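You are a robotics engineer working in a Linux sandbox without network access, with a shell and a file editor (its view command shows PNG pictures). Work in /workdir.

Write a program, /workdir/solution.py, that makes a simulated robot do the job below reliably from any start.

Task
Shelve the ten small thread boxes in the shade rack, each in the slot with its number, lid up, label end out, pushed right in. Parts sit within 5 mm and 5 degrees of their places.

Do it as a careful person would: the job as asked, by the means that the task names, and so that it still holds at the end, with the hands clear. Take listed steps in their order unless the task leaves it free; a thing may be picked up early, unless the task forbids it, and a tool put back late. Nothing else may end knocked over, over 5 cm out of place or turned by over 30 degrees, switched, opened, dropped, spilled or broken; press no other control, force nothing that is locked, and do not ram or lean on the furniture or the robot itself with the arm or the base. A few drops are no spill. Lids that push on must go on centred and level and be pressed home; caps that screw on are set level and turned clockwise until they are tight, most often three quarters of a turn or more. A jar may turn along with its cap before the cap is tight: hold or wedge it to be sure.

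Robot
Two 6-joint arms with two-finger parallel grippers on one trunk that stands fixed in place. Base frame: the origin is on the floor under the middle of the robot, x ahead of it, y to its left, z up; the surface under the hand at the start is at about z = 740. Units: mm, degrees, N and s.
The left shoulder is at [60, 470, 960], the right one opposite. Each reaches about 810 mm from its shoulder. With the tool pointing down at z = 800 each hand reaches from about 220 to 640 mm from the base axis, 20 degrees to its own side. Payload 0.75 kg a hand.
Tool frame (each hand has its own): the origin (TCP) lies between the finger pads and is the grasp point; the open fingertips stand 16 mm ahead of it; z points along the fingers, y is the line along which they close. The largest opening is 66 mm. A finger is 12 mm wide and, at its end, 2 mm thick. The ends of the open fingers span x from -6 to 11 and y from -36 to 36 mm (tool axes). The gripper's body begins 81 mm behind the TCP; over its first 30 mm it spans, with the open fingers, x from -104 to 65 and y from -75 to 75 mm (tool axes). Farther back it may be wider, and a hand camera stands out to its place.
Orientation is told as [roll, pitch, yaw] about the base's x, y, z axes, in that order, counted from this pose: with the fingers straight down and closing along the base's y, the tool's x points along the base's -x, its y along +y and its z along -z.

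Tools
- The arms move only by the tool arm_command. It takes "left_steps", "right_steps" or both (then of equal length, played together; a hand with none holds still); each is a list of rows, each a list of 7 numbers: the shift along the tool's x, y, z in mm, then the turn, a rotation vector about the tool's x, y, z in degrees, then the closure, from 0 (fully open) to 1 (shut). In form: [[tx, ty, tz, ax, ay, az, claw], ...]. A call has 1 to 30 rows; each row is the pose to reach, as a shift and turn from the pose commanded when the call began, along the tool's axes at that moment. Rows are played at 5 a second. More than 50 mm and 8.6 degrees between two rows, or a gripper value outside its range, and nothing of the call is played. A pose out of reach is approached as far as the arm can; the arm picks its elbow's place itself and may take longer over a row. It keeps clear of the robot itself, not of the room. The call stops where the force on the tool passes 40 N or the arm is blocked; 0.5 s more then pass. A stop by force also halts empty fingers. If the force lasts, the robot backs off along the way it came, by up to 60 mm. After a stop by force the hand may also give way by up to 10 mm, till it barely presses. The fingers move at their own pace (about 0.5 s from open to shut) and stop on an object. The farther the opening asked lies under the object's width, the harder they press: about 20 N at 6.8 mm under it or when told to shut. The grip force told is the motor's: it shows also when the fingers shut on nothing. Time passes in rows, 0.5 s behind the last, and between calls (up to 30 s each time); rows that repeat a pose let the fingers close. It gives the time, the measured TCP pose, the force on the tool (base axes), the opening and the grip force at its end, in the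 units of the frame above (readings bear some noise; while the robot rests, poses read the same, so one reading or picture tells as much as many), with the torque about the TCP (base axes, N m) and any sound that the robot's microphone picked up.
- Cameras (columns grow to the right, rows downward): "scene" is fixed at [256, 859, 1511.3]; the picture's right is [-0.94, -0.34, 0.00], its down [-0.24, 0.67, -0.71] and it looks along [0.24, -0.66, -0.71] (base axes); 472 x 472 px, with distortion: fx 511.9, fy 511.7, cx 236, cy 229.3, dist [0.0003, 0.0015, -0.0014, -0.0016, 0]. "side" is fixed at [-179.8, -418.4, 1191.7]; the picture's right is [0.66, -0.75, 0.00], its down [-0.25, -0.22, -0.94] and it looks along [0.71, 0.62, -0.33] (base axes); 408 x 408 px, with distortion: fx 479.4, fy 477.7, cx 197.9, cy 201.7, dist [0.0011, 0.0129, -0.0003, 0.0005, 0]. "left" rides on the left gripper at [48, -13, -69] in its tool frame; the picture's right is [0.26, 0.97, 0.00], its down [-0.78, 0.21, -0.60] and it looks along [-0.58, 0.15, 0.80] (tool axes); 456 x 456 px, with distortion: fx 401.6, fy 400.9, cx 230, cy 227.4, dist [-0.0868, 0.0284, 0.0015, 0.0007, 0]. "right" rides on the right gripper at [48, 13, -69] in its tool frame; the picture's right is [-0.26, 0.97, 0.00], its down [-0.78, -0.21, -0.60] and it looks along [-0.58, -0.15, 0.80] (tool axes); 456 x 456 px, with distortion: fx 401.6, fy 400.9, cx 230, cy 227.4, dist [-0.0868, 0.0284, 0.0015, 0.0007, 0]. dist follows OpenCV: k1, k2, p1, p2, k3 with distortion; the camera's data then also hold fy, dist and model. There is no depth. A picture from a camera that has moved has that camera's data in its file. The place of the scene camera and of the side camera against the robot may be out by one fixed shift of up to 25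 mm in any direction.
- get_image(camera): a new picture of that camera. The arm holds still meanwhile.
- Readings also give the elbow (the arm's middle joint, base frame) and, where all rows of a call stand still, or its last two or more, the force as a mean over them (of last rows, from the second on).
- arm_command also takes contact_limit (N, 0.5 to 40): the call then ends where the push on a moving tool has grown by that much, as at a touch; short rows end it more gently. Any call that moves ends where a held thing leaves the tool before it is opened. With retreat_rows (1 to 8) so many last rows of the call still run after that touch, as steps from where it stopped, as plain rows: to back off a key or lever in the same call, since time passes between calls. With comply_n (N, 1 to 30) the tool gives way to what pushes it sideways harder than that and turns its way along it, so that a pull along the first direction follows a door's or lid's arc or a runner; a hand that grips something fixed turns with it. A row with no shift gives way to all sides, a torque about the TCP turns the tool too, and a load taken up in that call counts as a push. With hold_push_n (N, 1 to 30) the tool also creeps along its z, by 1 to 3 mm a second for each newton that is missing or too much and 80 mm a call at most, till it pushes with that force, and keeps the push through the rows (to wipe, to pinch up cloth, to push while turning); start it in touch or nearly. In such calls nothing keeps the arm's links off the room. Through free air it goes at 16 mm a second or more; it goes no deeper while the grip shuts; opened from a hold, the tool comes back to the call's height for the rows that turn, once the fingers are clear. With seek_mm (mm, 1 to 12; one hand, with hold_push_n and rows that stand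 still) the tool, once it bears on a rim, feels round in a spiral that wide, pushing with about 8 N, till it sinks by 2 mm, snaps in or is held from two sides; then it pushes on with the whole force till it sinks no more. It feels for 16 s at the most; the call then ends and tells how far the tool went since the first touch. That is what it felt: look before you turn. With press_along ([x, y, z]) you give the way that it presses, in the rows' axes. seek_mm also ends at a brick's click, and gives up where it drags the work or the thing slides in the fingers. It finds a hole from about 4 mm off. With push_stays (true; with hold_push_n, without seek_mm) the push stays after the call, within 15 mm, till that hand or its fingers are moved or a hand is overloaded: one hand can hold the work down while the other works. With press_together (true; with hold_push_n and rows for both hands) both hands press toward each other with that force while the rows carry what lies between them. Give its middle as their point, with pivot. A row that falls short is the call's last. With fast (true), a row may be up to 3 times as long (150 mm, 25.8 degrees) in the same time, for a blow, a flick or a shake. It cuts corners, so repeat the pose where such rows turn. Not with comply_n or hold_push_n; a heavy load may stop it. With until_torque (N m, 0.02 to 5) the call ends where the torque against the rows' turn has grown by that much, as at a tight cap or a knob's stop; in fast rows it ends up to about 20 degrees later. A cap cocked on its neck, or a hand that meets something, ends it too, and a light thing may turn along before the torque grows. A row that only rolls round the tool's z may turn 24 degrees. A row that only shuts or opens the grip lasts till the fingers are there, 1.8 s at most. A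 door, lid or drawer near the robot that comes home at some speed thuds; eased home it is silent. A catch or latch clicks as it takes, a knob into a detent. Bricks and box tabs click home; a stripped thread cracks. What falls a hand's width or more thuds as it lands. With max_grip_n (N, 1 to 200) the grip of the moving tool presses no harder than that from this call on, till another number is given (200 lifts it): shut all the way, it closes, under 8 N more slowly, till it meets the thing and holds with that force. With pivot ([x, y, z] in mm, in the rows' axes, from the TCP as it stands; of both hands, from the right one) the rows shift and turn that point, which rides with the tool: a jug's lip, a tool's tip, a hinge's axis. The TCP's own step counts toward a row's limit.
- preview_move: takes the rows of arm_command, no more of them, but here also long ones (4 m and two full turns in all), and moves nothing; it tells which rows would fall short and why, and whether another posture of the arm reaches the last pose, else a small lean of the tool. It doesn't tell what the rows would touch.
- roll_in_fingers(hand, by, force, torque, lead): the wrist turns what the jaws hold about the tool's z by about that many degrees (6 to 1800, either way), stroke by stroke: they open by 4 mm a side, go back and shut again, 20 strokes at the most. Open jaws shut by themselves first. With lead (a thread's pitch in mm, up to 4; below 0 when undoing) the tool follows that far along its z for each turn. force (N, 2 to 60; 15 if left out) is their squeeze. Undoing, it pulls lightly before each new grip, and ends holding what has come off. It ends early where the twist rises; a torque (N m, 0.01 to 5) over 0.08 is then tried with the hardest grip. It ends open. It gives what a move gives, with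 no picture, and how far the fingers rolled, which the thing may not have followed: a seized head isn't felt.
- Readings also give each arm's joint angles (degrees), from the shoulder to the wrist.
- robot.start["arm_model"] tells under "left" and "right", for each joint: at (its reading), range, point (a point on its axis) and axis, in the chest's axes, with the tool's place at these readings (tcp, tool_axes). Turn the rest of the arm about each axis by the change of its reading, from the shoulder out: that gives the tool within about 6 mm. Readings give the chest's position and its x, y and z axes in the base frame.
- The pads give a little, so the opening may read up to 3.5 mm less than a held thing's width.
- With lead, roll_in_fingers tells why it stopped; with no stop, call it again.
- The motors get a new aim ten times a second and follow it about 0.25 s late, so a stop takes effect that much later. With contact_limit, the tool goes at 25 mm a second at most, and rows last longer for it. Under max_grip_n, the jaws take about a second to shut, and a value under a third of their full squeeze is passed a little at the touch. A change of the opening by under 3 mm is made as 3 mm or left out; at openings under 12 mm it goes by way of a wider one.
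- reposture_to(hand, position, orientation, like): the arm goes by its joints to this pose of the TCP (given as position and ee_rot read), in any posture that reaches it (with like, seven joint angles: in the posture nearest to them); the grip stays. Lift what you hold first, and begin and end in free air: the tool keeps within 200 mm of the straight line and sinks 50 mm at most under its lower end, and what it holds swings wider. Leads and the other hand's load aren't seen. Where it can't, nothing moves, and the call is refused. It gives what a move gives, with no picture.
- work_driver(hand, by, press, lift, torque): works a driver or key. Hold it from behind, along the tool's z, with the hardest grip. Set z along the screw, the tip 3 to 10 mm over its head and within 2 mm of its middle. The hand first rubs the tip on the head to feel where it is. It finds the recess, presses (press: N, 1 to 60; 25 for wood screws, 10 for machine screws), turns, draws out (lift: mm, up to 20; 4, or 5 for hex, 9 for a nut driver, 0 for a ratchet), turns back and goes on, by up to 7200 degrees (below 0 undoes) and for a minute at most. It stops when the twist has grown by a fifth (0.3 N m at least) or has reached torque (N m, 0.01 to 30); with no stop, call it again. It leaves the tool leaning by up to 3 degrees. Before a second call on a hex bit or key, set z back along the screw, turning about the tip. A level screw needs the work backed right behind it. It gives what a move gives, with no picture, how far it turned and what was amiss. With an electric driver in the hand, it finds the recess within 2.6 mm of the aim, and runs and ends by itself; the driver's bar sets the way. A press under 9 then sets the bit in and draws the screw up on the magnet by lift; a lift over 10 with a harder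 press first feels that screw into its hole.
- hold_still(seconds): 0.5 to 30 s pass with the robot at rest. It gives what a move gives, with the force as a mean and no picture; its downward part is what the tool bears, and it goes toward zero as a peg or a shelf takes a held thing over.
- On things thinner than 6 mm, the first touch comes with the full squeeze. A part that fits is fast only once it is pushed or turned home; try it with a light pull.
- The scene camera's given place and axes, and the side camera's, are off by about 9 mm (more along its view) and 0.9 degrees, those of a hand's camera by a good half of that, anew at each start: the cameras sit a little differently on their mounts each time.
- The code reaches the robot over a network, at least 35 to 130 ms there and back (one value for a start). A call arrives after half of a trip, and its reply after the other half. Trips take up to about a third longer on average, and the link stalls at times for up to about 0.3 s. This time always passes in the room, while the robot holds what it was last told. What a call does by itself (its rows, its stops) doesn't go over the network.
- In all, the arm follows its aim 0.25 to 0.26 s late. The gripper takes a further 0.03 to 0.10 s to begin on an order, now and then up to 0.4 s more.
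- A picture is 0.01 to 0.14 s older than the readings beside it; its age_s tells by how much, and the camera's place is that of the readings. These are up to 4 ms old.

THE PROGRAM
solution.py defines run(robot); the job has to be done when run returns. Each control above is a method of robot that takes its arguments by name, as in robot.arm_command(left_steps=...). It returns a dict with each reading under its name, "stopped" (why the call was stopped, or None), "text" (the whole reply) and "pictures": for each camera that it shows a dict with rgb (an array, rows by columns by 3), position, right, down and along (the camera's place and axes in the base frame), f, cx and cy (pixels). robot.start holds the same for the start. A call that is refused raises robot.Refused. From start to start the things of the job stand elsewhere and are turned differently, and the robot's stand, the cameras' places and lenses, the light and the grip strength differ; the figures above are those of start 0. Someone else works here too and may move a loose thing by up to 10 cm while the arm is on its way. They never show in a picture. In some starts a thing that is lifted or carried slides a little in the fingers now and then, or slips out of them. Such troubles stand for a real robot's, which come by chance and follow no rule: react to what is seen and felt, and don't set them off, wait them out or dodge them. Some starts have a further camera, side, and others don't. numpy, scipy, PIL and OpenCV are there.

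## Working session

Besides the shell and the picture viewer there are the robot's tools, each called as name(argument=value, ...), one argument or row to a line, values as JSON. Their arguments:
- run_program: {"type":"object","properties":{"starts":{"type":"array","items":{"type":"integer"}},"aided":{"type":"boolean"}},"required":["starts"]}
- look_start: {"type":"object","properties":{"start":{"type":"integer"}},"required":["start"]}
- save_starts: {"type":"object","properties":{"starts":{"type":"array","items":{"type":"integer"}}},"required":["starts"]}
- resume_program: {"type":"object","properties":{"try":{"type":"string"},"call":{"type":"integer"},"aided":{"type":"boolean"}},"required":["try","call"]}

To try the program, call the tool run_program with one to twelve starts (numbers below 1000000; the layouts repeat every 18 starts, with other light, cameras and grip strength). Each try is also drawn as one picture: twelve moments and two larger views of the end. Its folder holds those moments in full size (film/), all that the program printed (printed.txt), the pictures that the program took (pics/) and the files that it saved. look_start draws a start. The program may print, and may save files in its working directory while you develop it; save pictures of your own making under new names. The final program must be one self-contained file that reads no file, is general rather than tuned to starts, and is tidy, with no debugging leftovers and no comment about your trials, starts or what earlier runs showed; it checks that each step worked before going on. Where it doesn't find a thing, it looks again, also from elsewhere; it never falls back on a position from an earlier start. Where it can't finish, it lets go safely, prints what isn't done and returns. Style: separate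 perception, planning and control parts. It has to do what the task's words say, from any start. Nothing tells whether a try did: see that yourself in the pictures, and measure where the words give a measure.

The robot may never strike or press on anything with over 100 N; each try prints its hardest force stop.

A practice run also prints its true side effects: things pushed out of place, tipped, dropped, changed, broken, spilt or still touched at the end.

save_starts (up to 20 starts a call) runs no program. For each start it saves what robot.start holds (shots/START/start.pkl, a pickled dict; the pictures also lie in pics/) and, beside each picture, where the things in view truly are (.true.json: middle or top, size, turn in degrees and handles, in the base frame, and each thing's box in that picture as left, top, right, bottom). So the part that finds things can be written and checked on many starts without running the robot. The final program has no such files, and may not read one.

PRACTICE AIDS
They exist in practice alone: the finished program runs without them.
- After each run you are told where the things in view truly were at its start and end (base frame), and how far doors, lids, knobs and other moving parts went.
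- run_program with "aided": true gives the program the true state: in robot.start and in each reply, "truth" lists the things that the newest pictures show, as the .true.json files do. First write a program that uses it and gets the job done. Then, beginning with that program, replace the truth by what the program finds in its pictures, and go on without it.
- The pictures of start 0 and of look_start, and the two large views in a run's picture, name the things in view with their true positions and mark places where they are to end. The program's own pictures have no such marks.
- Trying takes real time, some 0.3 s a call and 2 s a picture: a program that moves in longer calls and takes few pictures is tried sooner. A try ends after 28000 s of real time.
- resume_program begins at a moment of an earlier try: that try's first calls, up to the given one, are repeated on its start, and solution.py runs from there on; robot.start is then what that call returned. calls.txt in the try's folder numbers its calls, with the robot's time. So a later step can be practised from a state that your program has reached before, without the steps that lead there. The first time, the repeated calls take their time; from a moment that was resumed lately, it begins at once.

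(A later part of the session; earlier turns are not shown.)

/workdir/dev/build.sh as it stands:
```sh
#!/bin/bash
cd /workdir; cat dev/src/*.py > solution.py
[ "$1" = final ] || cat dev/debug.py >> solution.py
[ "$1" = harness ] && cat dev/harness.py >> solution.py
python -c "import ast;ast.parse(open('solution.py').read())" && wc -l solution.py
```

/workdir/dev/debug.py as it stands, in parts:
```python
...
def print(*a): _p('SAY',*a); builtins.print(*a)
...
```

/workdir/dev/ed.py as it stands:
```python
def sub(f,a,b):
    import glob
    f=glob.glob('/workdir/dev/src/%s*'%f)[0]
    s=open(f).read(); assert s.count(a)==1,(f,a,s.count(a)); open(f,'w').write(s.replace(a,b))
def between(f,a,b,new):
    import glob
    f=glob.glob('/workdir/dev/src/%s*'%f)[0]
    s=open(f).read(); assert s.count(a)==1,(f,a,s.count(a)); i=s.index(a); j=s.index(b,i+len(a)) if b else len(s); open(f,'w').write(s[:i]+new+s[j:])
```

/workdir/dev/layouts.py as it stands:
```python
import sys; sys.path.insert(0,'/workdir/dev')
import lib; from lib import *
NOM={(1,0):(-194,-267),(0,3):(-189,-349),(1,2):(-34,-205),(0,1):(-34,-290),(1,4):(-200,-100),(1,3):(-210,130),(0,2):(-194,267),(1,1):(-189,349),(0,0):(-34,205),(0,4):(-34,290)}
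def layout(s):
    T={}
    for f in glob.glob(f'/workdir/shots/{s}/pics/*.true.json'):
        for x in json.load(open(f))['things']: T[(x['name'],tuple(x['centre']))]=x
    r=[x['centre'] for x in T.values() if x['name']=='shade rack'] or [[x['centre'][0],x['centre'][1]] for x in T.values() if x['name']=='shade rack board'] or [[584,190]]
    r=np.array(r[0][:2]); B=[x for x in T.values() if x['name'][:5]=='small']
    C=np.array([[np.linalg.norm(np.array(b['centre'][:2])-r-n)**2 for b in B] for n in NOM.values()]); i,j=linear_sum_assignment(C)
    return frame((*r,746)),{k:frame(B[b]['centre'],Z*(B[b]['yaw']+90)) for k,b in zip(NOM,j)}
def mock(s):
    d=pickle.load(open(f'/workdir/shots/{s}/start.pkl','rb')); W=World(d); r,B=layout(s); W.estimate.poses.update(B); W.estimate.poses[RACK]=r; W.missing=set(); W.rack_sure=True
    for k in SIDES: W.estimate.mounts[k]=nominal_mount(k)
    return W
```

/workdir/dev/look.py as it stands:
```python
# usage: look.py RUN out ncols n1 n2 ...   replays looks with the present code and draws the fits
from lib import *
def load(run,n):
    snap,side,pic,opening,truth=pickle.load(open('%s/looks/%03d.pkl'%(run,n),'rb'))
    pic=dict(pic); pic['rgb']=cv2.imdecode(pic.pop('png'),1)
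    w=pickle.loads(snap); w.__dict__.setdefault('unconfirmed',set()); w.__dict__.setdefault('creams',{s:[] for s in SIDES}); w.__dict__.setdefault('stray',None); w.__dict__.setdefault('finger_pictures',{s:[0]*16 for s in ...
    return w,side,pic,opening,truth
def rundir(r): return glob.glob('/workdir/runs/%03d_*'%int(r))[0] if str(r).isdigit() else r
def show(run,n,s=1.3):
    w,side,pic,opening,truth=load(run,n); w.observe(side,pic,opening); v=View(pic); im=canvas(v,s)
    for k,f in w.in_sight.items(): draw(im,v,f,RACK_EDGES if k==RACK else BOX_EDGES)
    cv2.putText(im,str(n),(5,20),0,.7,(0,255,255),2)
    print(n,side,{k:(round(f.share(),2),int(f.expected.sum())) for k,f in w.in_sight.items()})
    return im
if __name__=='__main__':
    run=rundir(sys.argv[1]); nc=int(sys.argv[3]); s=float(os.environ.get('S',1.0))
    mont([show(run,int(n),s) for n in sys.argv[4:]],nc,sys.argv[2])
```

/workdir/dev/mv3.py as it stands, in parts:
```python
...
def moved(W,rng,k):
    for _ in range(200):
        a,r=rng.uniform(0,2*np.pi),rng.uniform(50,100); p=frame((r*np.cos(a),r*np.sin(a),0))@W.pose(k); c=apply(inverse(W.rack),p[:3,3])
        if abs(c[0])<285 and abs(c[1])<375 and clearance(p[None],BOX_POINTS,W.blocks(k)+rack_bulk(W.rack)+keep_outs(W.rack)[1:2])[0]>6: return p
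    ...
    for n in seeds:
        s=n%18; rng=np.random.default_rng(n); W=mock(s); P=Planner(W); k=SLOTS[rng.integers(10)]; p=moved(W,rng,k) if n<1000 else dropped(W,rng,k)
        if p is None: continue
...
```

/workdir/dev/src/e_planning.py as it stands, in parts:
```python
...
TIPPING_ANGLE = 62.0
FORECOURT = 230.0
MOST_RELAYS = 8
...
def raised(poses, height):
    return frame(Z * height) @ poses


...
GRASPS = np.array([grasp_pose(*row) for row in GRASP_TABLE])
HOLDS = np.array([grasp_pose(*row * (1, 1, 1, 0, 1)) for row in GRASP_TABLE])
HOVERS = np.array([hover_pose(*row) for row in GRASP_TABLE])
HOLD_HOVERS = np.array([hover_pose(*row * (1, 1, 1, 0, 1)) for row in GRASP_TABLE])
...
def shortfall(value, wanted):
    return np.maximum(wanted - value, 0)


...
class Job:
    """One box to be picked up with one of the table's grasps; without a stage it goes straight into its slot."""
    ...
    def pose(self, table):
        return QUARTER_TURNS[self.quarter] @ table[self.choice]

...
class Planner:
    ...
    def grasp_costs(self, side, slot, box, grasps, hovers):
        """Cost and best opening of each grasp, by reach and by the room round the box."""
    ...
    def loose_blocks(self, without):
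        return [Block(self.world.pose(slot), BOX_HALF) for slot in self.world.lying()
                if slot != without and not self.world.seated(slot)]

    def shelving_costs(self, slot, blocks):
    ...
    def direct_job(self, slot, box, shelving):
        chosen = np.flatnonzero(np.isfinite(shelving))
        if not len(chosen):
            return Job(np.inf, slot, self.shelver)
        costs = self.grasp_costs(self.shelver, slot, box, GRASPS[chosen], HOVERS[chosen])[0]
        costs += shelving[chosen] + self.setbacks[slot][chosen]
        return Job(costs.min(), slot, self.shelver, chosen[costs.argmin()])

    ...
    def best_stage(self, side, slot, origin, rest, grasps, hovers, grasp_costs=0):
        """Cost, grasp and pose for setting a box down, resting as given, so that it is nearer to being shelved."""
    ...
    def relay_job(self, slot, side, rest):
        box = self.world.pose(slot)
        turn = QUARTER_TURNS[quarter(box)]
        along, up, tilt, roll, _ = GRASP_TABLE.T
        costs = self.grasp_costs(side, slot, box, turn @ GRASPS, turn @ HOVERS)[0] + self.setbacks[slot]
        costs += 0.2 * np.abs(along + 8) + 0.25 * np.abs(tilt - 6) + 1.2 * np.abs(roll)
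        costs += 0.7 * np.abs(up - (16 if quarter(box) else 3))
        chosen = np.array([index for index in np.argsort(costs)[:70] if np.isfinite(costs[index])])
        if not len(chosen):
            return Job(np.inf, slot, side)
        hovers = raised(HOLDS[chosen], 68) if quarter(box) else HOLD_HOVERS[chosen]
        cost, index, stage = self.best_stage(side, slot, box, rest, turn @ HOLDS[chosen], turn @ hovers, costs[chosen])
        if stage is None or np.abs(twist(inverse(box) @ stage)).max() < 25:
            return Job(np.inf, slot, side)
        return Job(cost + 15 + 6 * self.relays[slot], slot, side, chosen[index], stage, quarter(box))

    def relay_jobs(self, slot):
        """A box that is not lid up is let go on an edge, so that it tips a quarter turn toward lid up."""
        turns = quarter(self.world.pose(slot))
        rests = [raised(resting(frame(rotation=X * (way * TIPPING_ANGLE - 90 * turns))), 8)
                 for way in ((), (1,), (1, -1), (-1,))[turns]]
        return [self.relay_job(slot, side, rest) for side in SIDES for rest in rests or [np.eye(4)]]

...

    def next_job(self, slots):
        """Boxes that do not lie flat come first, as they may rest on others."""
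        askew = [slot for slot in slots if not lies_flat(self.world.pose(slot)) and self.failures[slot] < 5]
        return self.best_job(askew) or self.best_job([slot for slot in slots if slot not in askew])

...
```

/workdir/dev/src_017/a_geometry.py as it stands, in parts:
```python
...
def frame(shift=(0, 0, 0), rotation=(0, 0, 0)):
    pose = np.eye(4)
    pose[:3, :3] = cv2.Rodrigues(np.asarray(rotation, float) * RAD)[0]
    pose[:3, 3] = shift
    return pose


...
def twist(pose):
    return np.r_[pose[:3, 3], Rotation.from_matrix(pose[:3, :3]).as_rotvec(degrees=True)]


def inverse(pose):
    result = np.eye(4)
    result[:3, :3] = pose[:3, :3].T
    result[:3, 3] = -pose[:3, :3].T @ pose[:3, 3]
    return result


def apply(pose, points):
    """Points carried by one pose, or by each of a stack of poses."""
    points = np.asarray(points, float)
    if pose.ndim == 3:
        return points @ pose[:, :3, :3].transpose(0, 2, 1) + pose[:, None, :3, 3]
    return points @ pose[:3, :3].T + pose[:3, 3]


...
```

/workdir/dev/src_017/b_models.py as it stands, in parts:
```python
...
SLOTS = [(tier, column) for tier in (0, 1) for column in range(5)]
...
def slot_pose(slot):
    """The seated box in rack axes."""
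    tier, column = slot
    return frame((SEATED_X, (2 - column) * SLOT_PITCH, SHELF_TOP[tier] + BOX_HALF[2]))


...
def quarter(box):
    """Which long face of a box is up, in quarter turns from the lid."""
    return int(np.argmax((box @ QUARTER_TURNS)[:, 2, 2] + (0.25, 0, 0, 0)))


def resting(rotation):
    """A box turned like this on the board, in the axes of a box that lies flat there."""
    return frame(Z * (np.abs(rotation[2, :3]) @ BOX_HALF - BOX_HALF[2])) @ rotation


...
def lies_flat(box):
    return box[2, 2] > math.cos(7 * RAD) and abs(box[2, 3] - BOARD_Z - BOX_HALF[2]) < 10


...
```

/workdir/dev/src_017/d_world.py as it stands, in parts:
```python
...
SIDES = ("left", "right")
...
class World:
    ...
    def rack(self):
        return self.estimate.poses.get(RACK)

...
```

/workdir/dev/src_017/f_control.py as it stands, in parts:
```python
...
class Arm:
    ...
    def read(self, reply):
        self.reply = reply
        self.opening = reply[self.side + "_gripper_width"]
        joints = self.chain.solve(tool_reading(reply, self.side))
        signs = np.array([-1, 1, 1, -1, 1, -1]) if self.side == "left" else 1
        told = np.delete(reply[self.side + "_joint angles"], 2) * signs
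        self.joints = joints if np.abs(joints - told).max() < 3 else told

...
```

```bash
cd /workdir/runs; for s in 50 59; do echo "== $s"; grep -E "DRAG|RUB|DO |SAY|STOP|PUT_|SEARCH|MISSING|MOVED" 019_start$s/log.txt | sed 's/array//g; s/  */ /g' | cut -c1-220; done
```

```text
== 50
[9 16] look 2 l rack:1.00/333 12:0.90/72 dtool [-0.9 0.6 -1. ] MOVED rack[ 1.8 -6.6 0. -0. -0. -1.6] 12[-2.9 3.8 -0. 0. -0.1 0.5] 
[19 35] look 7 l 00:0.97/118 04:1.00/129 11:1.00/102 02:1.00/102 dtool [-0.2 0.2 -0.3] MOVED 04[ -0.6 0.2 0. -0.1 0. 180. ] 
[28 54] DO ('left', (1, 4), '1', ([-34., 3., 12., 0., 0.]), 0, ([364.2, 110.8, 767. , 0.1, 0.1, 97.5]), None)
[57 113] DO ('left', (0, 4), '1', ([-26., 3., 12., 0., 0.]), 0, ([549.5, 480.3, 767.1, 0. , 0.1, 0.7]), None)
[85 165] DO ('left', (1, 0), '10', ([-34., 3., 24., 0., 0.]), 0, ([388.6, -76.3, 767.1, -0.1, 0. , -0. ]), None)
[111 211] DO ('left', (1, 1), '11', ([-34., 16., 12., 0., 0.]), 0, ([396. , 539. , 766.9, 0.1, -0.1, 1.3]), None)
[137 258] DO ('left', (1, 3), '19', ([-14., 3., 6., 0., 180.]), 0, ([373.8, 270.5, 766.8, -0.2, -0. , 148.7]), ([399.4, 280.3, 119.9]))
[152 289] DO ('left', (1, 3), '1', ([-34., 3., 12., 0., 0.]), 0, ([399.2, 279.8, 767.7, 0.8, 0.2, 119.5]), None)
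[182 346] DO ('left', (0, 2), '2', ([-26., 3., 6., 0., 0.]), 0, ([391.3, 456.8, 767. , -0. , -0. , -0.1]), None)
[212 401] DO ('right', (0, 3), '22', ([-14., 3., 6., 0., 0.]), 0, ([ 354.7, -169.2, 766.8, 0.2, -0. , 167. ]), ([369.3, -79.7, -80.1]))
[232 455] DO ('left', (0, 3), '2', ([-26., 3., 12., 0., 0.]), 0, ([368.3, -77.5, 766.6, 0.4, -0.6, -80.1]), None)
[260 512] DO ('right', (0, 1), '25', ([-26., 3., 6., 0., 0.]), 0, ([ 550.7, -100. , 766.9, -0. , -0.1, 0.6]), ([399.9, -19.9, -0. ]))
[278 548] DO ('left', (0, 1), '2', ([-26., 3., 12., 0., 0.]), 0, ([400.1, -17.9, 766.1, 0.2, 0. , 0.1]), None)
[309 610] DO ('left', (0, 0), '30', ([-42., 3., 12., 0., 180.]), 0, ([551.5, 394.8, 767.2, 0.2, -0. , 179.1]), ([ 430.4, 400.1, -160.1]))
[324 638] DO ('left', (0, 0), '1', ([-26., 3., 12., 0., 0.]), 0, ([ 429.5, 399.1, 768. , -0.5, -1.7, -160. ]), None)
[353 701] DO ('right', (1, 2), '67', ([-42., 3., 42., 0., 180.]), 0, ([ 581.9, -11.8, 767.1, -0.3, -0.1, -179.8]), ([430. , -19.8, -80.1]))
[364 724] SAY Trying again: no free path.
[364 724] PUT_LOAD_ASIDE 
[364 724] SAY The box was not set down as planned: no free path.
[364 724] PUT_LOAD_ASIDE 
[364 724] SAY The box was not set down as planned: no free path.
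[369 738] DO ('right', (1, 2), '60', ([-42., 16., 36., 0., 180.]), 0, ([ 579.1, -11.5, 767.1, -0.2, -0.8, -179.6]), ([429.9, -19.8, -80.1]))
[385 770] DO ('left', (1, 2), '2', ([-34., 3., 12., 0., 0.]), 0, ([432.8, -19.4, 767.1, 0.3, -0.8, -79.6]), None)
== 59
[9 18] look 2 l rack:1.00/604 14:1.00/91 13:1.00/134 dtool [ 3.8 4.7 -0.9] MOVED rack[ 9.9 11.2 0. 0. 0. 0.4] 
[21 42] look 8 l 00:0.97/115 04:0.94/129 13:0.94/100 11:0.99/105 02:0.99/169 dtool [ 0.4 0.4 -0. ] MOVED 04[ -0.4 0.5 0. 0.1 -0. -180. ] 
[28 59] look 11 r 12:0.97/159 01:1.00/134 03:1.00/129 10:0.96/102 dtool [ 3.4 2.9 -4.4] MOVED 12[-1.9 -3.8 0.1 0. 0. -0.3] 
[30 62] DO ('left', (1, 2), '2', ([-34., 3., 18., 0., 0.]), 0, ([502.3, 36. , 767.2, 0. , 0.2, -0.6]), None)
[33 75] look 13 l 12:1.00/169 dtool [-0.2 0. -0.4] MOVED 12[65.5 -6.4 0.2 0. -0.1 -0.2] 
[33 75] SAY Trying again: things are not where they were.
[33 75] DO ('left', (1, 3), '4', ([-34., 3., 6., 0., 0.]), 0, ([338.3, 389. , 766.7, 0. , -0. , -9.5]), None)
[63 126] DO ('left', (0, 2), '2', ([-26., 3., 6., 0., 0.]), 0, ([367. , 507.4, 767.1, 0. , 0.1, 4.5]), None)
[96 185] DO ('left', (1, 1), '10', ([-34., 16., 12., 0., 0.]), 0, ([345.9, 590.4, 766.9, -0. , 0.1, 1.6]), None)
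[124 237] DO ('left', (1, 0), '12', ([-34., 9., 18., 0., 0.]), 0, ([343.5, -25.1, 766.8, -0. , 0.1, 0.1]), None)
[152 285] DO ('left', (0, 0), '32', ([-42., 3., 12., 0., 180.]), 0, ([502. , 446.8, 766.9, 0.3, 0. , 179.3]), ([ 350.6, 421.2, -139.8]))
[168 320] DO ('left', (0, 0), '1', ([-26., 3., 12., 0., 0.]), 0, ([ 350.6, 421.7, 767.6, -0.3, -0.7, -139.4]), None)
[200 387] DO ('right', (0, 1), '34', ([0., 3., 6., 0., 0.]), 0, ([507.9, -91.5, 767. , 0. , 0. , 54.6]), ([382.4, -28.6, -19.8]))
[220 432] DO ('left', (0, 1), '2', ([-26., 3., 6., 0., 0.]), 0, ([382.7, -29.3, 766.9, -0.1, -0.2, -19.9]), None)
[254 498] DO ('right', (1, 2), '93', ([ 14., 10., -36., -18., 180.]), 0, ([568.6, 28.9, 767.2, -0. , 0.2, -0.8]), ([381.6, -28.4, -19.9]))
[265 527] SAY Trying again: the fingers did not close on the box.
[265 527] DO ('right', (1, 2), '102', ([ 34., 10., -36., -18., 180.]), 0, ([570. , 31.7, 767. , 0. , 0. , -1.6]), ([321.6, 1.4, 140.1]))
[265 527] SAY Trying again: no free path for the box.
[265 527] DO ('right', (1, 2), '110', ([ 34., 10., -36., -18., 180.]), 0, ([570. , 31.7, 767. , 0. , 0. , -1.6]), ([321.6, 1.4, 140.1]))
[265 527] SAY Trying again: no free path for the box.
[265 527] DO ('right', (1, 2), '118', ([ 34., 10., -36., -18., 180.]), 0, ([570. , 31.7, 767. , 0. , 0. , -1.6]), ([321.6, 1.4, 140.1]))
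[265 527] SAY Trying again: no free path for the box.
[265 527] DRAG ('right', (1, 2), '11', ([-42.5, -2.1, 39.2, 13.9, -38.3, 38.3]), ([-70., 2., 0.]), ([ 33.5, -210.2, 21. , 0. , 0. , -1.7]))
[274 565] RUB 4.0 [[12.0, 8.4, 9.2]] time_s: 565.4
[276 569] SEARCH (1, 2)
[279 580] DO ('left', (1, 2), '15', ([-42., 9., 30., 0., 0.]), 0, ([520.3, 40.4, 767.2, -0. , 0.7, -1.9]), None)
[304 621] DRAG ('right', (0, 3), '1', ([ 4.8, -4. , 38.4, -3.5, -9.5, -39.9]), ([-33.9, 21.2, 0. ]), ([-193. , -361.5, 21. , 0.1, -0. , 147.8]))
[311 647] RUB 4.0 [[10.9, 4.4, 10.1]] time_s: 647.2
[313 650] SEARCH (0, 3)
[316 657] DRAG ('right', (0, 3), '6', ([ 6.1, -2.2, 38.7, -1.7, -9.6, -19.9]), ([39.5, 6. , 0. ]), ([-214.1, -337.9, 21. , 0.4, -0.2, 148.5]))
[322 682] RUB 6.0 [[-13.6, -9.6, 10.5]] time_s: 681.5
[324 684] SEARCH (0, 3)
[327 692] DRAG ('right', (0, 3), '1', ([ 1.3, -6.4, 38.8, -7. , -7.8, -79.8]), ([-34.3, 20.6, 0. ]), ([-179.4, -328.7, 21. , 0.4, -0.6, 148.9]))
[333 715] RUB 8.0 [[8.1, 0.2, 14.0]] time_s: 715.2
[335 718] SEARCH (0, 3)
[338 724] DRAG ('right', (0, 3), '1', ([ 6.2, 1.6, 39.2, 2.6, -9.6, 19.9]), ([ 34.3, -20.6, 0. ]), ([-199.3, -304.9, 21.1, 0.4, -1.2, 148.8]))
[345 751] RUB 10.0 [[-14.2, -7.2, 14.1]] time_s: 750.8
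[347 754] SEARCH (0, 3)
[351 764] DRAG ('left', (0, 4), '1', ([ 3.1, -5.5, 38.5, -5.2, -9.1, -59.8]), ([40. , 0.5, 0. ]), ([-33.9, 289.8, 21. , -0. , 0.1, 0.6]))
[358 793] RUB 4.0 [[-16.3, -1.5, 8.3]] time_s: 793.3
[360 796] SEARCH (0, 4)
[363 802] DRAG ('left', (0, 4), '1', ([ -5.3, 4. , 39.1, 11.4, -4.9, 139.6]), ([-40. , -0.8, 0. ]), ([ 4.5, 291.4, 20.6, -0.1, 0.7, 1. ]))
[369 828] RUB 6.0 [[17.9, 0.9, 10.7]] time_s: 827.8
[371 831] SEARCH (0, 4)
[374 839] DRAG ('left', (0, 4), '1', ([ -5.1, -3.9, 38.9, -11.8, -4.9, -139.6]), ([-40. , -0.8, 0. ]), ([-20.9, 292.1, 20.3, 0.2, 0.5, 1. ]))
[380 865] RUB 8.0 [[18.6, 1.9, 12.6]] time_s: 865.1
[382 868] SEARCH (0, 4)
[386 877] DRAG ('left', (0, 4), '1', ([ 6. , -0.3, 39.1, 0.5, -10.4, -0. ]), ([40. , 0.9, 0. ]), ([-45.9, 291.2, 20.4, -0.5, 0.4, 1.1]))
[392 900] RUB 10.0 [[-17.1, -1.7, 14.3]] time_s: 899.7
[394 902] SEARCH (0, 4)
[397 908] DRAG ('left', (1, 4), '1', ([ 4.8, 4.1, 38.4, 3.4, -9.5, 39.9]), ([-21., 34., 0.]), ([-181.7, -143. , 21.2, 0.1, 0.1, 121.6]))
[404 941] RUB 4.0 [[10.9, -14.2, 8.7]] time_s: 940.7
[406 944] SEARCH (1, 4)
[410 955] DRAG ('left', (1, 4), '1', ([ -3. , -5.1, 38.9, -11. , -6.5, -119.6]), ([-21.1, 34. , 0. ]), ([-195.6, -119. , 20.7, 0.6, 0.4, 121.7]))
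[416 980] RUB 6.0 [[8.2, -14.1, 10.3]] time_s: 979.8
[418 983] SEARCH (1, 4)
[421 988] DRAG ('left', (1, 4), '1', ([ 1.2, -5.8, 38.9, -7.6, -8.5, -79.7]), ([-20.9, 34.1, 0. ]), ([-207.3, -99.6, 20.8, 0.6, 0.5, 121.4]))
[427 1012] RUB 8.0 [[9.8, -14.3, 11.9]] time_s: 1012.1
[429 1015] SEARCH (1, 4)
[432 1020] DO ('left', (1, 4), '15', ([-42., 3., 0., 0., 0.]), 0, ([316.4, 162.5, 766.8, 0.6, 0.5, 121.4]), None)
[458 1070] DO ('left', (0, 4), '2', ([-26., 3., 12., 0., 0.]), 0, ([531.9, 535.5, 767. , -0.3, 0.1, 1.2]), None)
[490 1127] DO ('right', (0, 3), '20', ([-14., 3., 6., 0., 180.]), 0, ([366.1, -74.3, 767.2, 0.3, -0.7, 149.3]), ([ 351.9, -58.5, -119.8]))
[507 1165] DO ('left', (0, 3), '1', ([-26., 3., 12., 0., 0.]), 0, ([ 350.7, -59.8, 767.6, -0.5, -0.2, -119.9]), None)
```

```bash
cat /tmp/m0.txt /tmp/m1.txt | grep -E "FAIL|NO|drag|Error|R:[0-9]{3}" | cut -c1-260; wc -l /tmp/m?.txt; cd /workdir/runs;  for s in 56 57; do echo "== $s"; grep -B12 -A3 "SAY" 019_start$s/log.txt | grep -v "  mv" | sed 's/array//g; s/  */ /g' | cut -c1-220; done
```

```text
113 5 OK 25 [534. 240.] (0, 2) [-224.  219.    4.] 207s dragr03[-34.  21.] dragr03[40.  6.] dragr03[-34.  21.] dragr03[39. -8.] dragl04[40.  1.] dragl04[-40.  -1.] dragl04[40.  1.] dragl04[-40.  -1.] dragl14[-21.  34.] dragl14[-21.  34.] dragl14[-21.  34.]
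130 4 OK 16 [584. 290.] (1, 2) [  16. -221.  -93.] 29s dragl12[-94. -48.]
1085 5 OK 12 [534. 240.] (1, 0) [-109.   65.  -89.] 26s l00R:237 dragl10[-26.  65.]
1106 8 OK 12 [534. 140.] (0, 2) [-112.  -54.   88.] 137s dragl02[-27. -65.]
1157 5 OK 22 [534. 240.] (0, 3) [-241.  167.   89.] 255s l03R:220 dragl03[ 7. 39.] dragl03[ 7. 39.] dragl03[ 7. 39.] dragl03[ -7. -39.] dragl04[40.  1.] dragl04[-40.  -1.] dragl04[40.  1.] dragl04[-40.  -1.] dragl14[-21.  34.] dragl14[-21.  34.] dragl14[-21.  
1175 5 OK 22 [534. 240.] (1, 0) [-159.   20.  -36.] 130s dragr03[-34.  21.] dragr03[40.  6.] dragr03[-34.  21.] dragr03[39. -8.] dragl04[40.  1.] dragl04[-40.  -1.] dragl04[40.  1.] dragl04[-40.  -1.] dragl14[-21.  34.] dragl14[-21.  34.] dragl14[-21.  34.]
1187 17 OK 9 [584. 190.] (0, 1) [-159.   -4.  134.] 28s dragl01[-28.  29.] dragl01[-28.  29.]
  31 /tmp/m0.txt
  62 /tmp/m1.txt
  93 total
== 56
[175 347] look 55 l 01:0.99/111 10:0.99/129 12:0.98/179 dtool [ 0.3 0.8 -0.9] 
[178 351] look 56 l 01:0.98/106 10:0.97/127 12:1.00/180 dtool [0.1 0.1 0.1] 
[183 359] look 57 l 10:0.96/135 01:1.00/53 12:1.00/119 dtool [ 0.1 -0. 0.1] held [-35.3 -0.2 32.1 0.8 -23.4 -0. ] True 
[188 368] look 58 l 01:0.98/110 10:0.95/93 12:0.99/188 dtool [ 0.2 -0. -0.1] 
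[188 368] SAY Trying again: the box slid in the fingers.
[188 368] DO ('left', (1, 0), '16', ([-42., 3., 18., 0., 0.]), 0, ([395.1, -77.1, 767.4, -0.2, 0.3, -0.1]), None)
[190 370] look 59 l 01:0.98/121 10:0.98/124 12:0.98/190 dtool [-0.2 -0.1 -0.1] 
[190 370] SAY Trying again: no room for the fingers.
[190 370] DO ('left', (1, 0), '18', ([-34., 9., 30., 0., 0.]), 0, ([395.3, -77. , 767.3, 0. , 0.3, -0.2]), None)
[192 373] look 60 l 01:0.99/109 10:0.99/134 12:0.99/175 14:0.97/61 dtool [-0.1 0.1 -0. ] 
== 57
[267 508] look 81 l rack:1.00/68 03:0.87/135 dtool [-0.1 0.2 0.1] 
[267 508] PUSH ((0, 3), ([-54.1, 0.6, -0.1, 0.1, 0.6, 0.5]))
[274 525] look 82 l rack:1.00/257 02:0.89/63 03:0.91/91 04:0.91/54 13:0.97/76 14:0.95/40 dtool [ 0.6 -0.3 0.7] 
[274 525] offset [-3.2 0.5 1.2 -0. 0. -0.4]
[274 525] DO ('left', (1, 2), '24', ([-34., 9., 30., 0., 0.]), 0, ([597.1, 35.8, 766.7, 0. , 0.3, -0.8]), None)
[276 528] look 83 l rack:0.96/23 01:0.94/53 12:1.00/154 dtool [-0.4 1.1 -0.7] 
[276 528] SAY Trying again: no room for the fingers.
[276 528] DO ('left', (1, 2), '30', ([-42., 16., 30., 0., 0.]), 0, ([597.1, 35.7, 766.7, 0. , 0.4, -0.8]), None)
[278 534] look 84 l rack:0.96/23 01:0.95/55 12:1.00/153 dtool [ 0.3 0.1 -0.1] 
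```

```bash
pkill -f mv3.py; cd /workdir/dev; export OMP_NUM_THREADS=1 OPENBLAS_NUM_THREADS=1; grep -E "DO " ../runs/014_start41/log.txt | sed 's/array//g; s/  */ /g' | cut -c1-220; cat > dg3.py <<'E'
from layouts import *
W=mock(5); P=Planner(W)
for k in SLOTS:
    if k not in ((1,4),(0,3),(0,4)): W.estimate.poses[k]=W.rack@slot_pose(k)
k=(1,4); box=W.pose(k)
for o in ((1,4),(0,3),(0,4)): print(o,twist(inverse(W.rack)@W.pose(o)),P.shelving_costs(o,P.loose_blocks(o)).min())
sh=P.shelving_costs(k,P.loose_blocks(k)); print(P.direct_job(k,box,sh).cost)
for side in SIDES:
    c=P.grasp_costs(side,k,box,GRASPS,HOVERS)[0]; print(side,np.isfinite(c).sum(),c.min())
    ch=np.argsort(c)[:70]; r=P.best_stage(side,k,box,np.eye(4),HOLDS[ch],HOLD_HOVERS[ch],c[ch]); print(r[0],None if r[2] is None else twist(inverse(W.rack)@r[2]))
    print(P.relay_job(k,side,np.eye(4)).cost)
E
python dg3.py
```

```text
[30 59] DO ('left', (1, 3), '3', ([-34., 3., 6., 0., 0.]), 0, ([338.6, 388.9, 766.8, 0.1, 0. , -9.6]), None)
[61 114] DO ('left', (1, 2), '2', ([-34., 3., 18., 0., 0.]), 0, ([502.6, 36.7, 767.3, 0. , 0.4, -0.6]), None)
[89 160] DO ('left', (0, 2), '2', ([-26., 3., 6., 0., 0.]), 0, ([367.9, 507. , 767. , 0. , 0. , 4.5]), None)
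[93 170] DO ('left', (0, 2), '9', ([-26., 3., 0., 0., 0.]), 0, ([313.7, 478.3, 766.9, -0. , 0. , 4.5]), None)
[121 221] DO ('left', (1, 1), '11', ([-34., 16., 12., 0., 0.]), 0, ([347. , 589.7, 766.9, -0. , 0.1, 1.6]), None)
[147 269] DO ('left', (1, 0), '12', ([-34., 9., 18., 0., 0.]), 0, ([343.7, -25.3, 766.9, 0. , 0.1, -0. ]), None)
[174 315] DO ('left', (1, 4), '18', ([-14., 3., 6., 0., 180.]), 0, ([355.7, 97.6, 767.1, 0.1, 0.1, 121.7]), ([352.4, 90.7, 100.1]))
[189 348] DO ('left', (1, 4), '1', ([-34., 3., 12., 0., 0.]), 0, ([352.7, 92.6, 767.8, 1.1, 0.4, 100.2]), None)
[217 400] DO ('left', (0, 4), '1', ([-26., 3., 12., 0., 0.]), 0, ([502.5, 530.6, 767. , -0. , 0.1, 0.8]), None)
[245 451] DO ('right', (0, 3), '21', ([-14., 3., 6., 0., 180.]), 0, ([ 345.6, -121.1, 767.4, 0.2, -0.1, 148. ]), ([ 352.7, -59.2, -119.9]))
[263 492] DO ('left', (0, 3), '1', ([-26., 3., 12., 0., 0.]), 0, ([ 352.2, -58.8, 767.8, -0.9, -0.6, -119.9]), None)
[296 554] DO ('right', (0, 1), '22', ([-14., 3., 6., 0., 0.]), 0, ([508.9, -92.1, 766.8, -0.2, 0. , 54.4]), ([383.1, 0.5, 20.2]))
[313 588] DO ('left', (0, 1), '3', ([-26., 3., 12., 0., 0.]), 0, ([382.9, 1.3, 766.4, -0.4, -0.4, 20.3]), None)
[345 650] DO ('left', (0, 0), '30', ([-42., 3., 12., 0., 180.]), 0, ([503. , 446. , 766.9, 0.2, -0.1, 179.3]), ([ 381.8, 450.8, -139.9]))
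[360 680] DO ('left', (0, 0), '1', ([-26., 3., 12., 0., 0.]), 0, ([ 382.5, 448.6, 767.8, -0.4, -1.3, -140. ]), None)
(1, 4) [-182. -143.   21.    0.    0.  122.] 0.5
(0, 3) [-193. -362.   21.    0.    0.  148.] inf
(0, 4) [-34. 290.  21.   0.   0.   1.] inf
inf
left 447 0.0
2.2186137966459336 [-185. -150.   21.    0.    0.  100.]
inf
right 116 0.0
2.2186137966459336 [-185. -150.   21.    0.    0.  100.]
inf
```

```bash
cd /workdir/dev; export OMP_NUM_THREADS=1 OPENBLAS_NUM_THREADS=1; python - <<'E'
from ed import *
sub('e','''        if stage is None or np.abs(twist(inverse(box) @ stage)).max() < 25:
            return Job(np.inf, slot, side)
''','')
between('e','    def relay_jobs(self, slot):','    def next_job','''    def relay_jobs(self, slot, barred):
        """A box that is not lid up is let go on an edge, so that it tips a quarter turn toward lid up.
        A flat one whose way into its slot is barred is moved only to clear the rack's front."""
        box = self.world.pose(slot)
        waits = barred and lies_flat(box)
        if self.relays[slot] >= MOST_RELAYS or waits and self.aside(box) >= FORECOURT:
            return []
        rests = [raised(resting(frame(rotation=X * (way * TIPPING_ANGLE - 90 * quarter(box)))), 8)
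                 for way in ((), (1,), (1, -1), (-1,))[quarter(box)]]
        jobs = [self.relay_job(slot, side, rest) for side in SIDES for rest in rests or [np.eye(4)]]
        return [job for job in jobs if job.stage is not None and not (waits and self.aside(job.stage) < FORECOURT)]

    def aside(self, box):
        return abs(apply(inverse(self.world.rack), box[:3, 3])[1])

    def best_job(self, slots):
        """The cheapest job; boxes in front of the rack go first, as they are in the others' way."""
        def rank(job):
            return job.cost + 0.02 * self.aside(self.world.pose(job.slot)) + 10 * shortfall(2, self.failures[job.slot])

        shelving = {slot: self.shelving_costs(slot, self.loose_blocks(slot)) for slot in slots}
        jobs = [self.direct_job(slot, self.world.pose(slot), shelving[slot])
                for slot in slots if quarter(self.world.pose(slot)) == 0]
        if not any(job.cost < 25 for job in jobs):
            jobs += [job for slot in slots for job in self.relay_jobs(slot, np.isinf(shelving[slot]).all())]
        return min((job for job in jobs if np.isfinite(job.cost)), key=rank, default=None)

''')
E
python - <<'E'
s=open('/workdir/dev/mv3.py').read()
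s=s.replace("p=moved(W,rng,k) if n<1000","p=W.pose(k) if n<18 else moved(W,rng,k) if n<1000")
open('/workdir/dev/mv3.py','w').write(s)
E
(nohup python mv3.py "list(range(18))+[113]+list(range(130,330))" > /tmp/m0.txt 2>&1 &) ; (nohup python mv3.py "[1085,1106,1157,1175,1187]+list(range(1210,1600))" > /tmp/m1.txt 2>&1 &); sleep 560; cat /tmp/m0.txt; head -5 /tmp/m1.txt;  cat /tmp/m1.txt | tail -n +6 | grep -E "FAIL|NO|drag|Error|R:[0-9]{3}" | cut -c1-260
```

```text
0 0 OK 13 [584. 190.] (1, 3) [-213.  110.  -65.] 20s
1 1 OK 11 [584. 290.] (0, 4) [-23. 323.  84.] 14s
2 2 OK 13 [584. 190.] (1, 3) [-244.  132.    7.] 21s
3 3 OK 14 [634. 240.] (1, 3) [-232.  110.  -95.] 24s
4 4 OK 15 [584. 290.] (1, 2) [ -55. -221.  -93.] 34s
5 5 OK 14 [534. 240.] (1, 1) [-189.  349.    1.] 25s
6 6 OK 13 [584. 240.] (0, 4) [-22. 320.  16.] 20s
7 7 OK 13 [584. 190.] (1, 4) [-130.  -98.  -84.] 25s
8 8 OK 15 [534. 140.] (1, 2) [ -34. -205.   -1.] 40s
9 9 OK 11 [584. 290.] (0, 4) [-34. 290.   1.] 11s
10 10 OK 12 [584. 240.] (1, 2) [ -34. -205.   -1.] 16s
11 11 OK 14 [584. 190.] (0, 1) [ -75. -325.  105.] 30s
12 12 OK 17 [584. 140.] (1, 1) [-132.  360.   -5.] 49s
13 13 OK 13 [584. 240.] (1, 3) [-253.  123.   85.] 20s
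14 14 OK 15 [584. 190.] (0, 1) [ -34. -290.    1.] 27s r12R:67
15 15 OK 13 [534. 240.] (1, 4) [-198. -130. -173.] 19s
16 16 OK 14 [534. 240.] (1, 0) [-194. -267.    0.] 26s
17 17 OK 13 [584. 190.] (1, 2) [ -34. -205.   -1.] 24s
113 5 OK 14 [534. 240.] (0, 2) [-224.  219.    4.] 24s
130 4 OK 16 [584. 290.] (1, 2) [  16. -221.  -93.] 28s dragl12[-94. -48.]
131 5 OK 14 [534. 240.] (0, 4) [ -2. 334.   1.] 25s
132 6 OK 13 [584. 240.] (1, 3) [-173.   69.  126.] 19s
1085 5 OK 12 [534. 240.] (1, 0) [-109.   65.  -89.] 21s l00R:237 dragl10[-26.  65.]
1106 8 OK 12 [534. 140.] (0, 2) [-112.  -54.   88.] 30s dragl02[-27. -65.]
1157 5 OK 10 [534. 240.] (0, 3) [-241.  167.   89.] 14s
1175 5 OK 11 [534. 240.] (1, 0) [-159.   20.  -36.] 16s
1187 17 OK 8 [584. 190.] (0, 1) [-159.   -4.  134.] 13s
```

```bash
cd /workdir/runs; awk -F'[][ ]' '$2>=254 && $2<=280' 019_start59/log.txt | sed 's/array//g; s/  */ /g' | cut -c1-200; sed -n 258,266p 019_start59/calls.txt | cut -c1-200; ls 019_start59/pics | head -3; cat ../dev/lk.py
```

```text
[254 498] look 74 l rack:0.99/249 00:0.74/76 01:0.82/99 10:1.00/80 11:0.99/76 dtool [0.2 0.1 0. ] 
[254 498] offset [-1.7 -0.4 1.4 0. -0.9 -0.6]
[254 498] DO ('right', (1, 2), '93', ([ 14., 10., -36., -18., 180.]), 0, ([568.6, 28.9, 767.2, -0. , 0.2, -0.8]), ([381.6, -28.4, -19.9]))
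[255 509] mv l 34.0 [ 299. 471. 1070.] err [-0.6 0.6 0.1] w 66.1
[257 518] mv r 34.0 [559. 8. 839.] err [-1.9 -0.8 -1.3] w 65.7
[258 518] look 75 r rack:1.00/23 12:1.00/134 dtool [0. 1.4 0.7] 
[259 519] mv r 22.0 [555. 18. 813.] err [ 0.4 0.2 -0.1] w 65.7
[260 519] look 76 r 12:1.00/119 dtool [0.2 0.1 0.1] 
[261 522] mv r 10.0 [554. 31. 779.] err [-1. 1.5 2. ] w 65.7
[264 527] mv r 22.0 [560. 9. 843.] err [-0.6 0.6 3.4] w 66.1
[265 527] look 77 r rack:1.00/27 12:1.00/134 dtool [ 0.1 -0.1 -0.1] 
[265 527] SAY Trying again: the fingers did not close on the box.
[265 527] DO ('right', (1, 2), '102', ([ 34., 10., -36., -18., 180.]), 0, ([570. , 31.7, 767. , 0. , 0. , -1.6]), ([321.6, 1.4, 140.1]))
[265 527] SAY Trying again: no free path for the box.
[265 527] DO ('right', (1, 2), '110', ([ 34., 10., -36., -18., 180.]), 0, ([570. , 31.7, 767. , 0. , 0. , -1.6]), ([321.6, 1.4, 140.1]))
[265 527] SAY Trying again: no free path for the box.
[265 527] DO ('right', (1, 2), '118', ([ 34., 10., -36., -18., 180.]), 0, ([570. , 31.7, 767. , 0. , 0. , -1.6]), ([321.6, 1.4, 140.1]))
[265 527] SAY Trying again: no free path for the box.
[265 527] DRAG ('right', (1, 2), '11', ([-42.5, -2.1, 39.2, 13.9, -38.3, 38.3]), ([-70., 2., 0.]), ([ 33.5, -210.2, 21. , 0. , 0. , -1.7]))
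[267 551] mv r 34.0 [527. 31. 858.] err [-0.6 0.7 1.4] w 66.1
[268 551] look 78 r 12:1.00/83 dtool [ 0.8 0. -0.1] 
[270 556] mv r 15.0 [528. 32. 821.] err [0.1 0.9 3.2] w 27.7
[271 557] mv r 10.0 [526. 31. 815.] err [-1.1 -0.3 -2.8] w 27.7
[272 558] mv r 10.0 [528. 30. 818.] err [ 0.9 -0.7 -0.3] w 27.7
[273 560] mv r 5.0 [527. 31. 807.] err [-0.1 -0.1 1.5] w 27.7
[274 565] RUB 4.0 [[12.0, 8.4, 9.2]] time_s: 565.4
[276 569] mv r 15.0 [475. 36. 854.] err [-1. -2.2 -1.8] w 27.7
[276 569] SEARCH (1, 2)
[277 575] mv r 34.0 [ 300. -469. 1072.] err [-0.5 0.5 1.9] w 27.7
[278 580] mv l 34.0 [ 394. 43. 1005.] err [ 2.3 1.4 -2.6] w 66.1
[279 580] look 79 l rack:1.00/183 12:0.95/169 13:1.00/40 dtool [-0.9 0. -0.1] 
[279 580] DO ('left', (1, 2), '15', ([-42., 9., 30., 0., 0.]), 0, ([520.3, 40.4, 767.2, -0. , 0.7, -1.9]), None)
[280 584] mv l 34.0 [457. 41. 842.] err [ 0.7 -1.1 -1.6] w 66.1
258 517.7 s get_image
259 519.3 s arm_command
260 519.4 s get_image
261 521.7 s arm_command
262 523.3 s arm_command
263 525.1 s arm_command
264 526.9 s arm_command
265 527.0 s get_image
266 549.2 s arm_command
000_left.json
000_left.png
000_right.json
from look import *
import io,contextlib
ims=[]
for a in sys.argv[3:]:
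    r,n=a.split(':')
    with contextlib.redirect_stdout(io.StringIO()): im=show(glob.glob('/workdir/runs/%s_start%s'%tuple(r.split('_')))[0],int(n),float(os.environ.get('S',1)))
    cv2.putText(im,r,(70,20),0,.6,(0,255,255),2); ims.append(im)
mont(ims,int(sys.argv[2]),sys.argv[1])
```

```bash
cd /workdir/dev; ./build.sh; awk 'length>120{print FILENAME": "FNR}' src/*.py
```

```text
2258 solution.py
```

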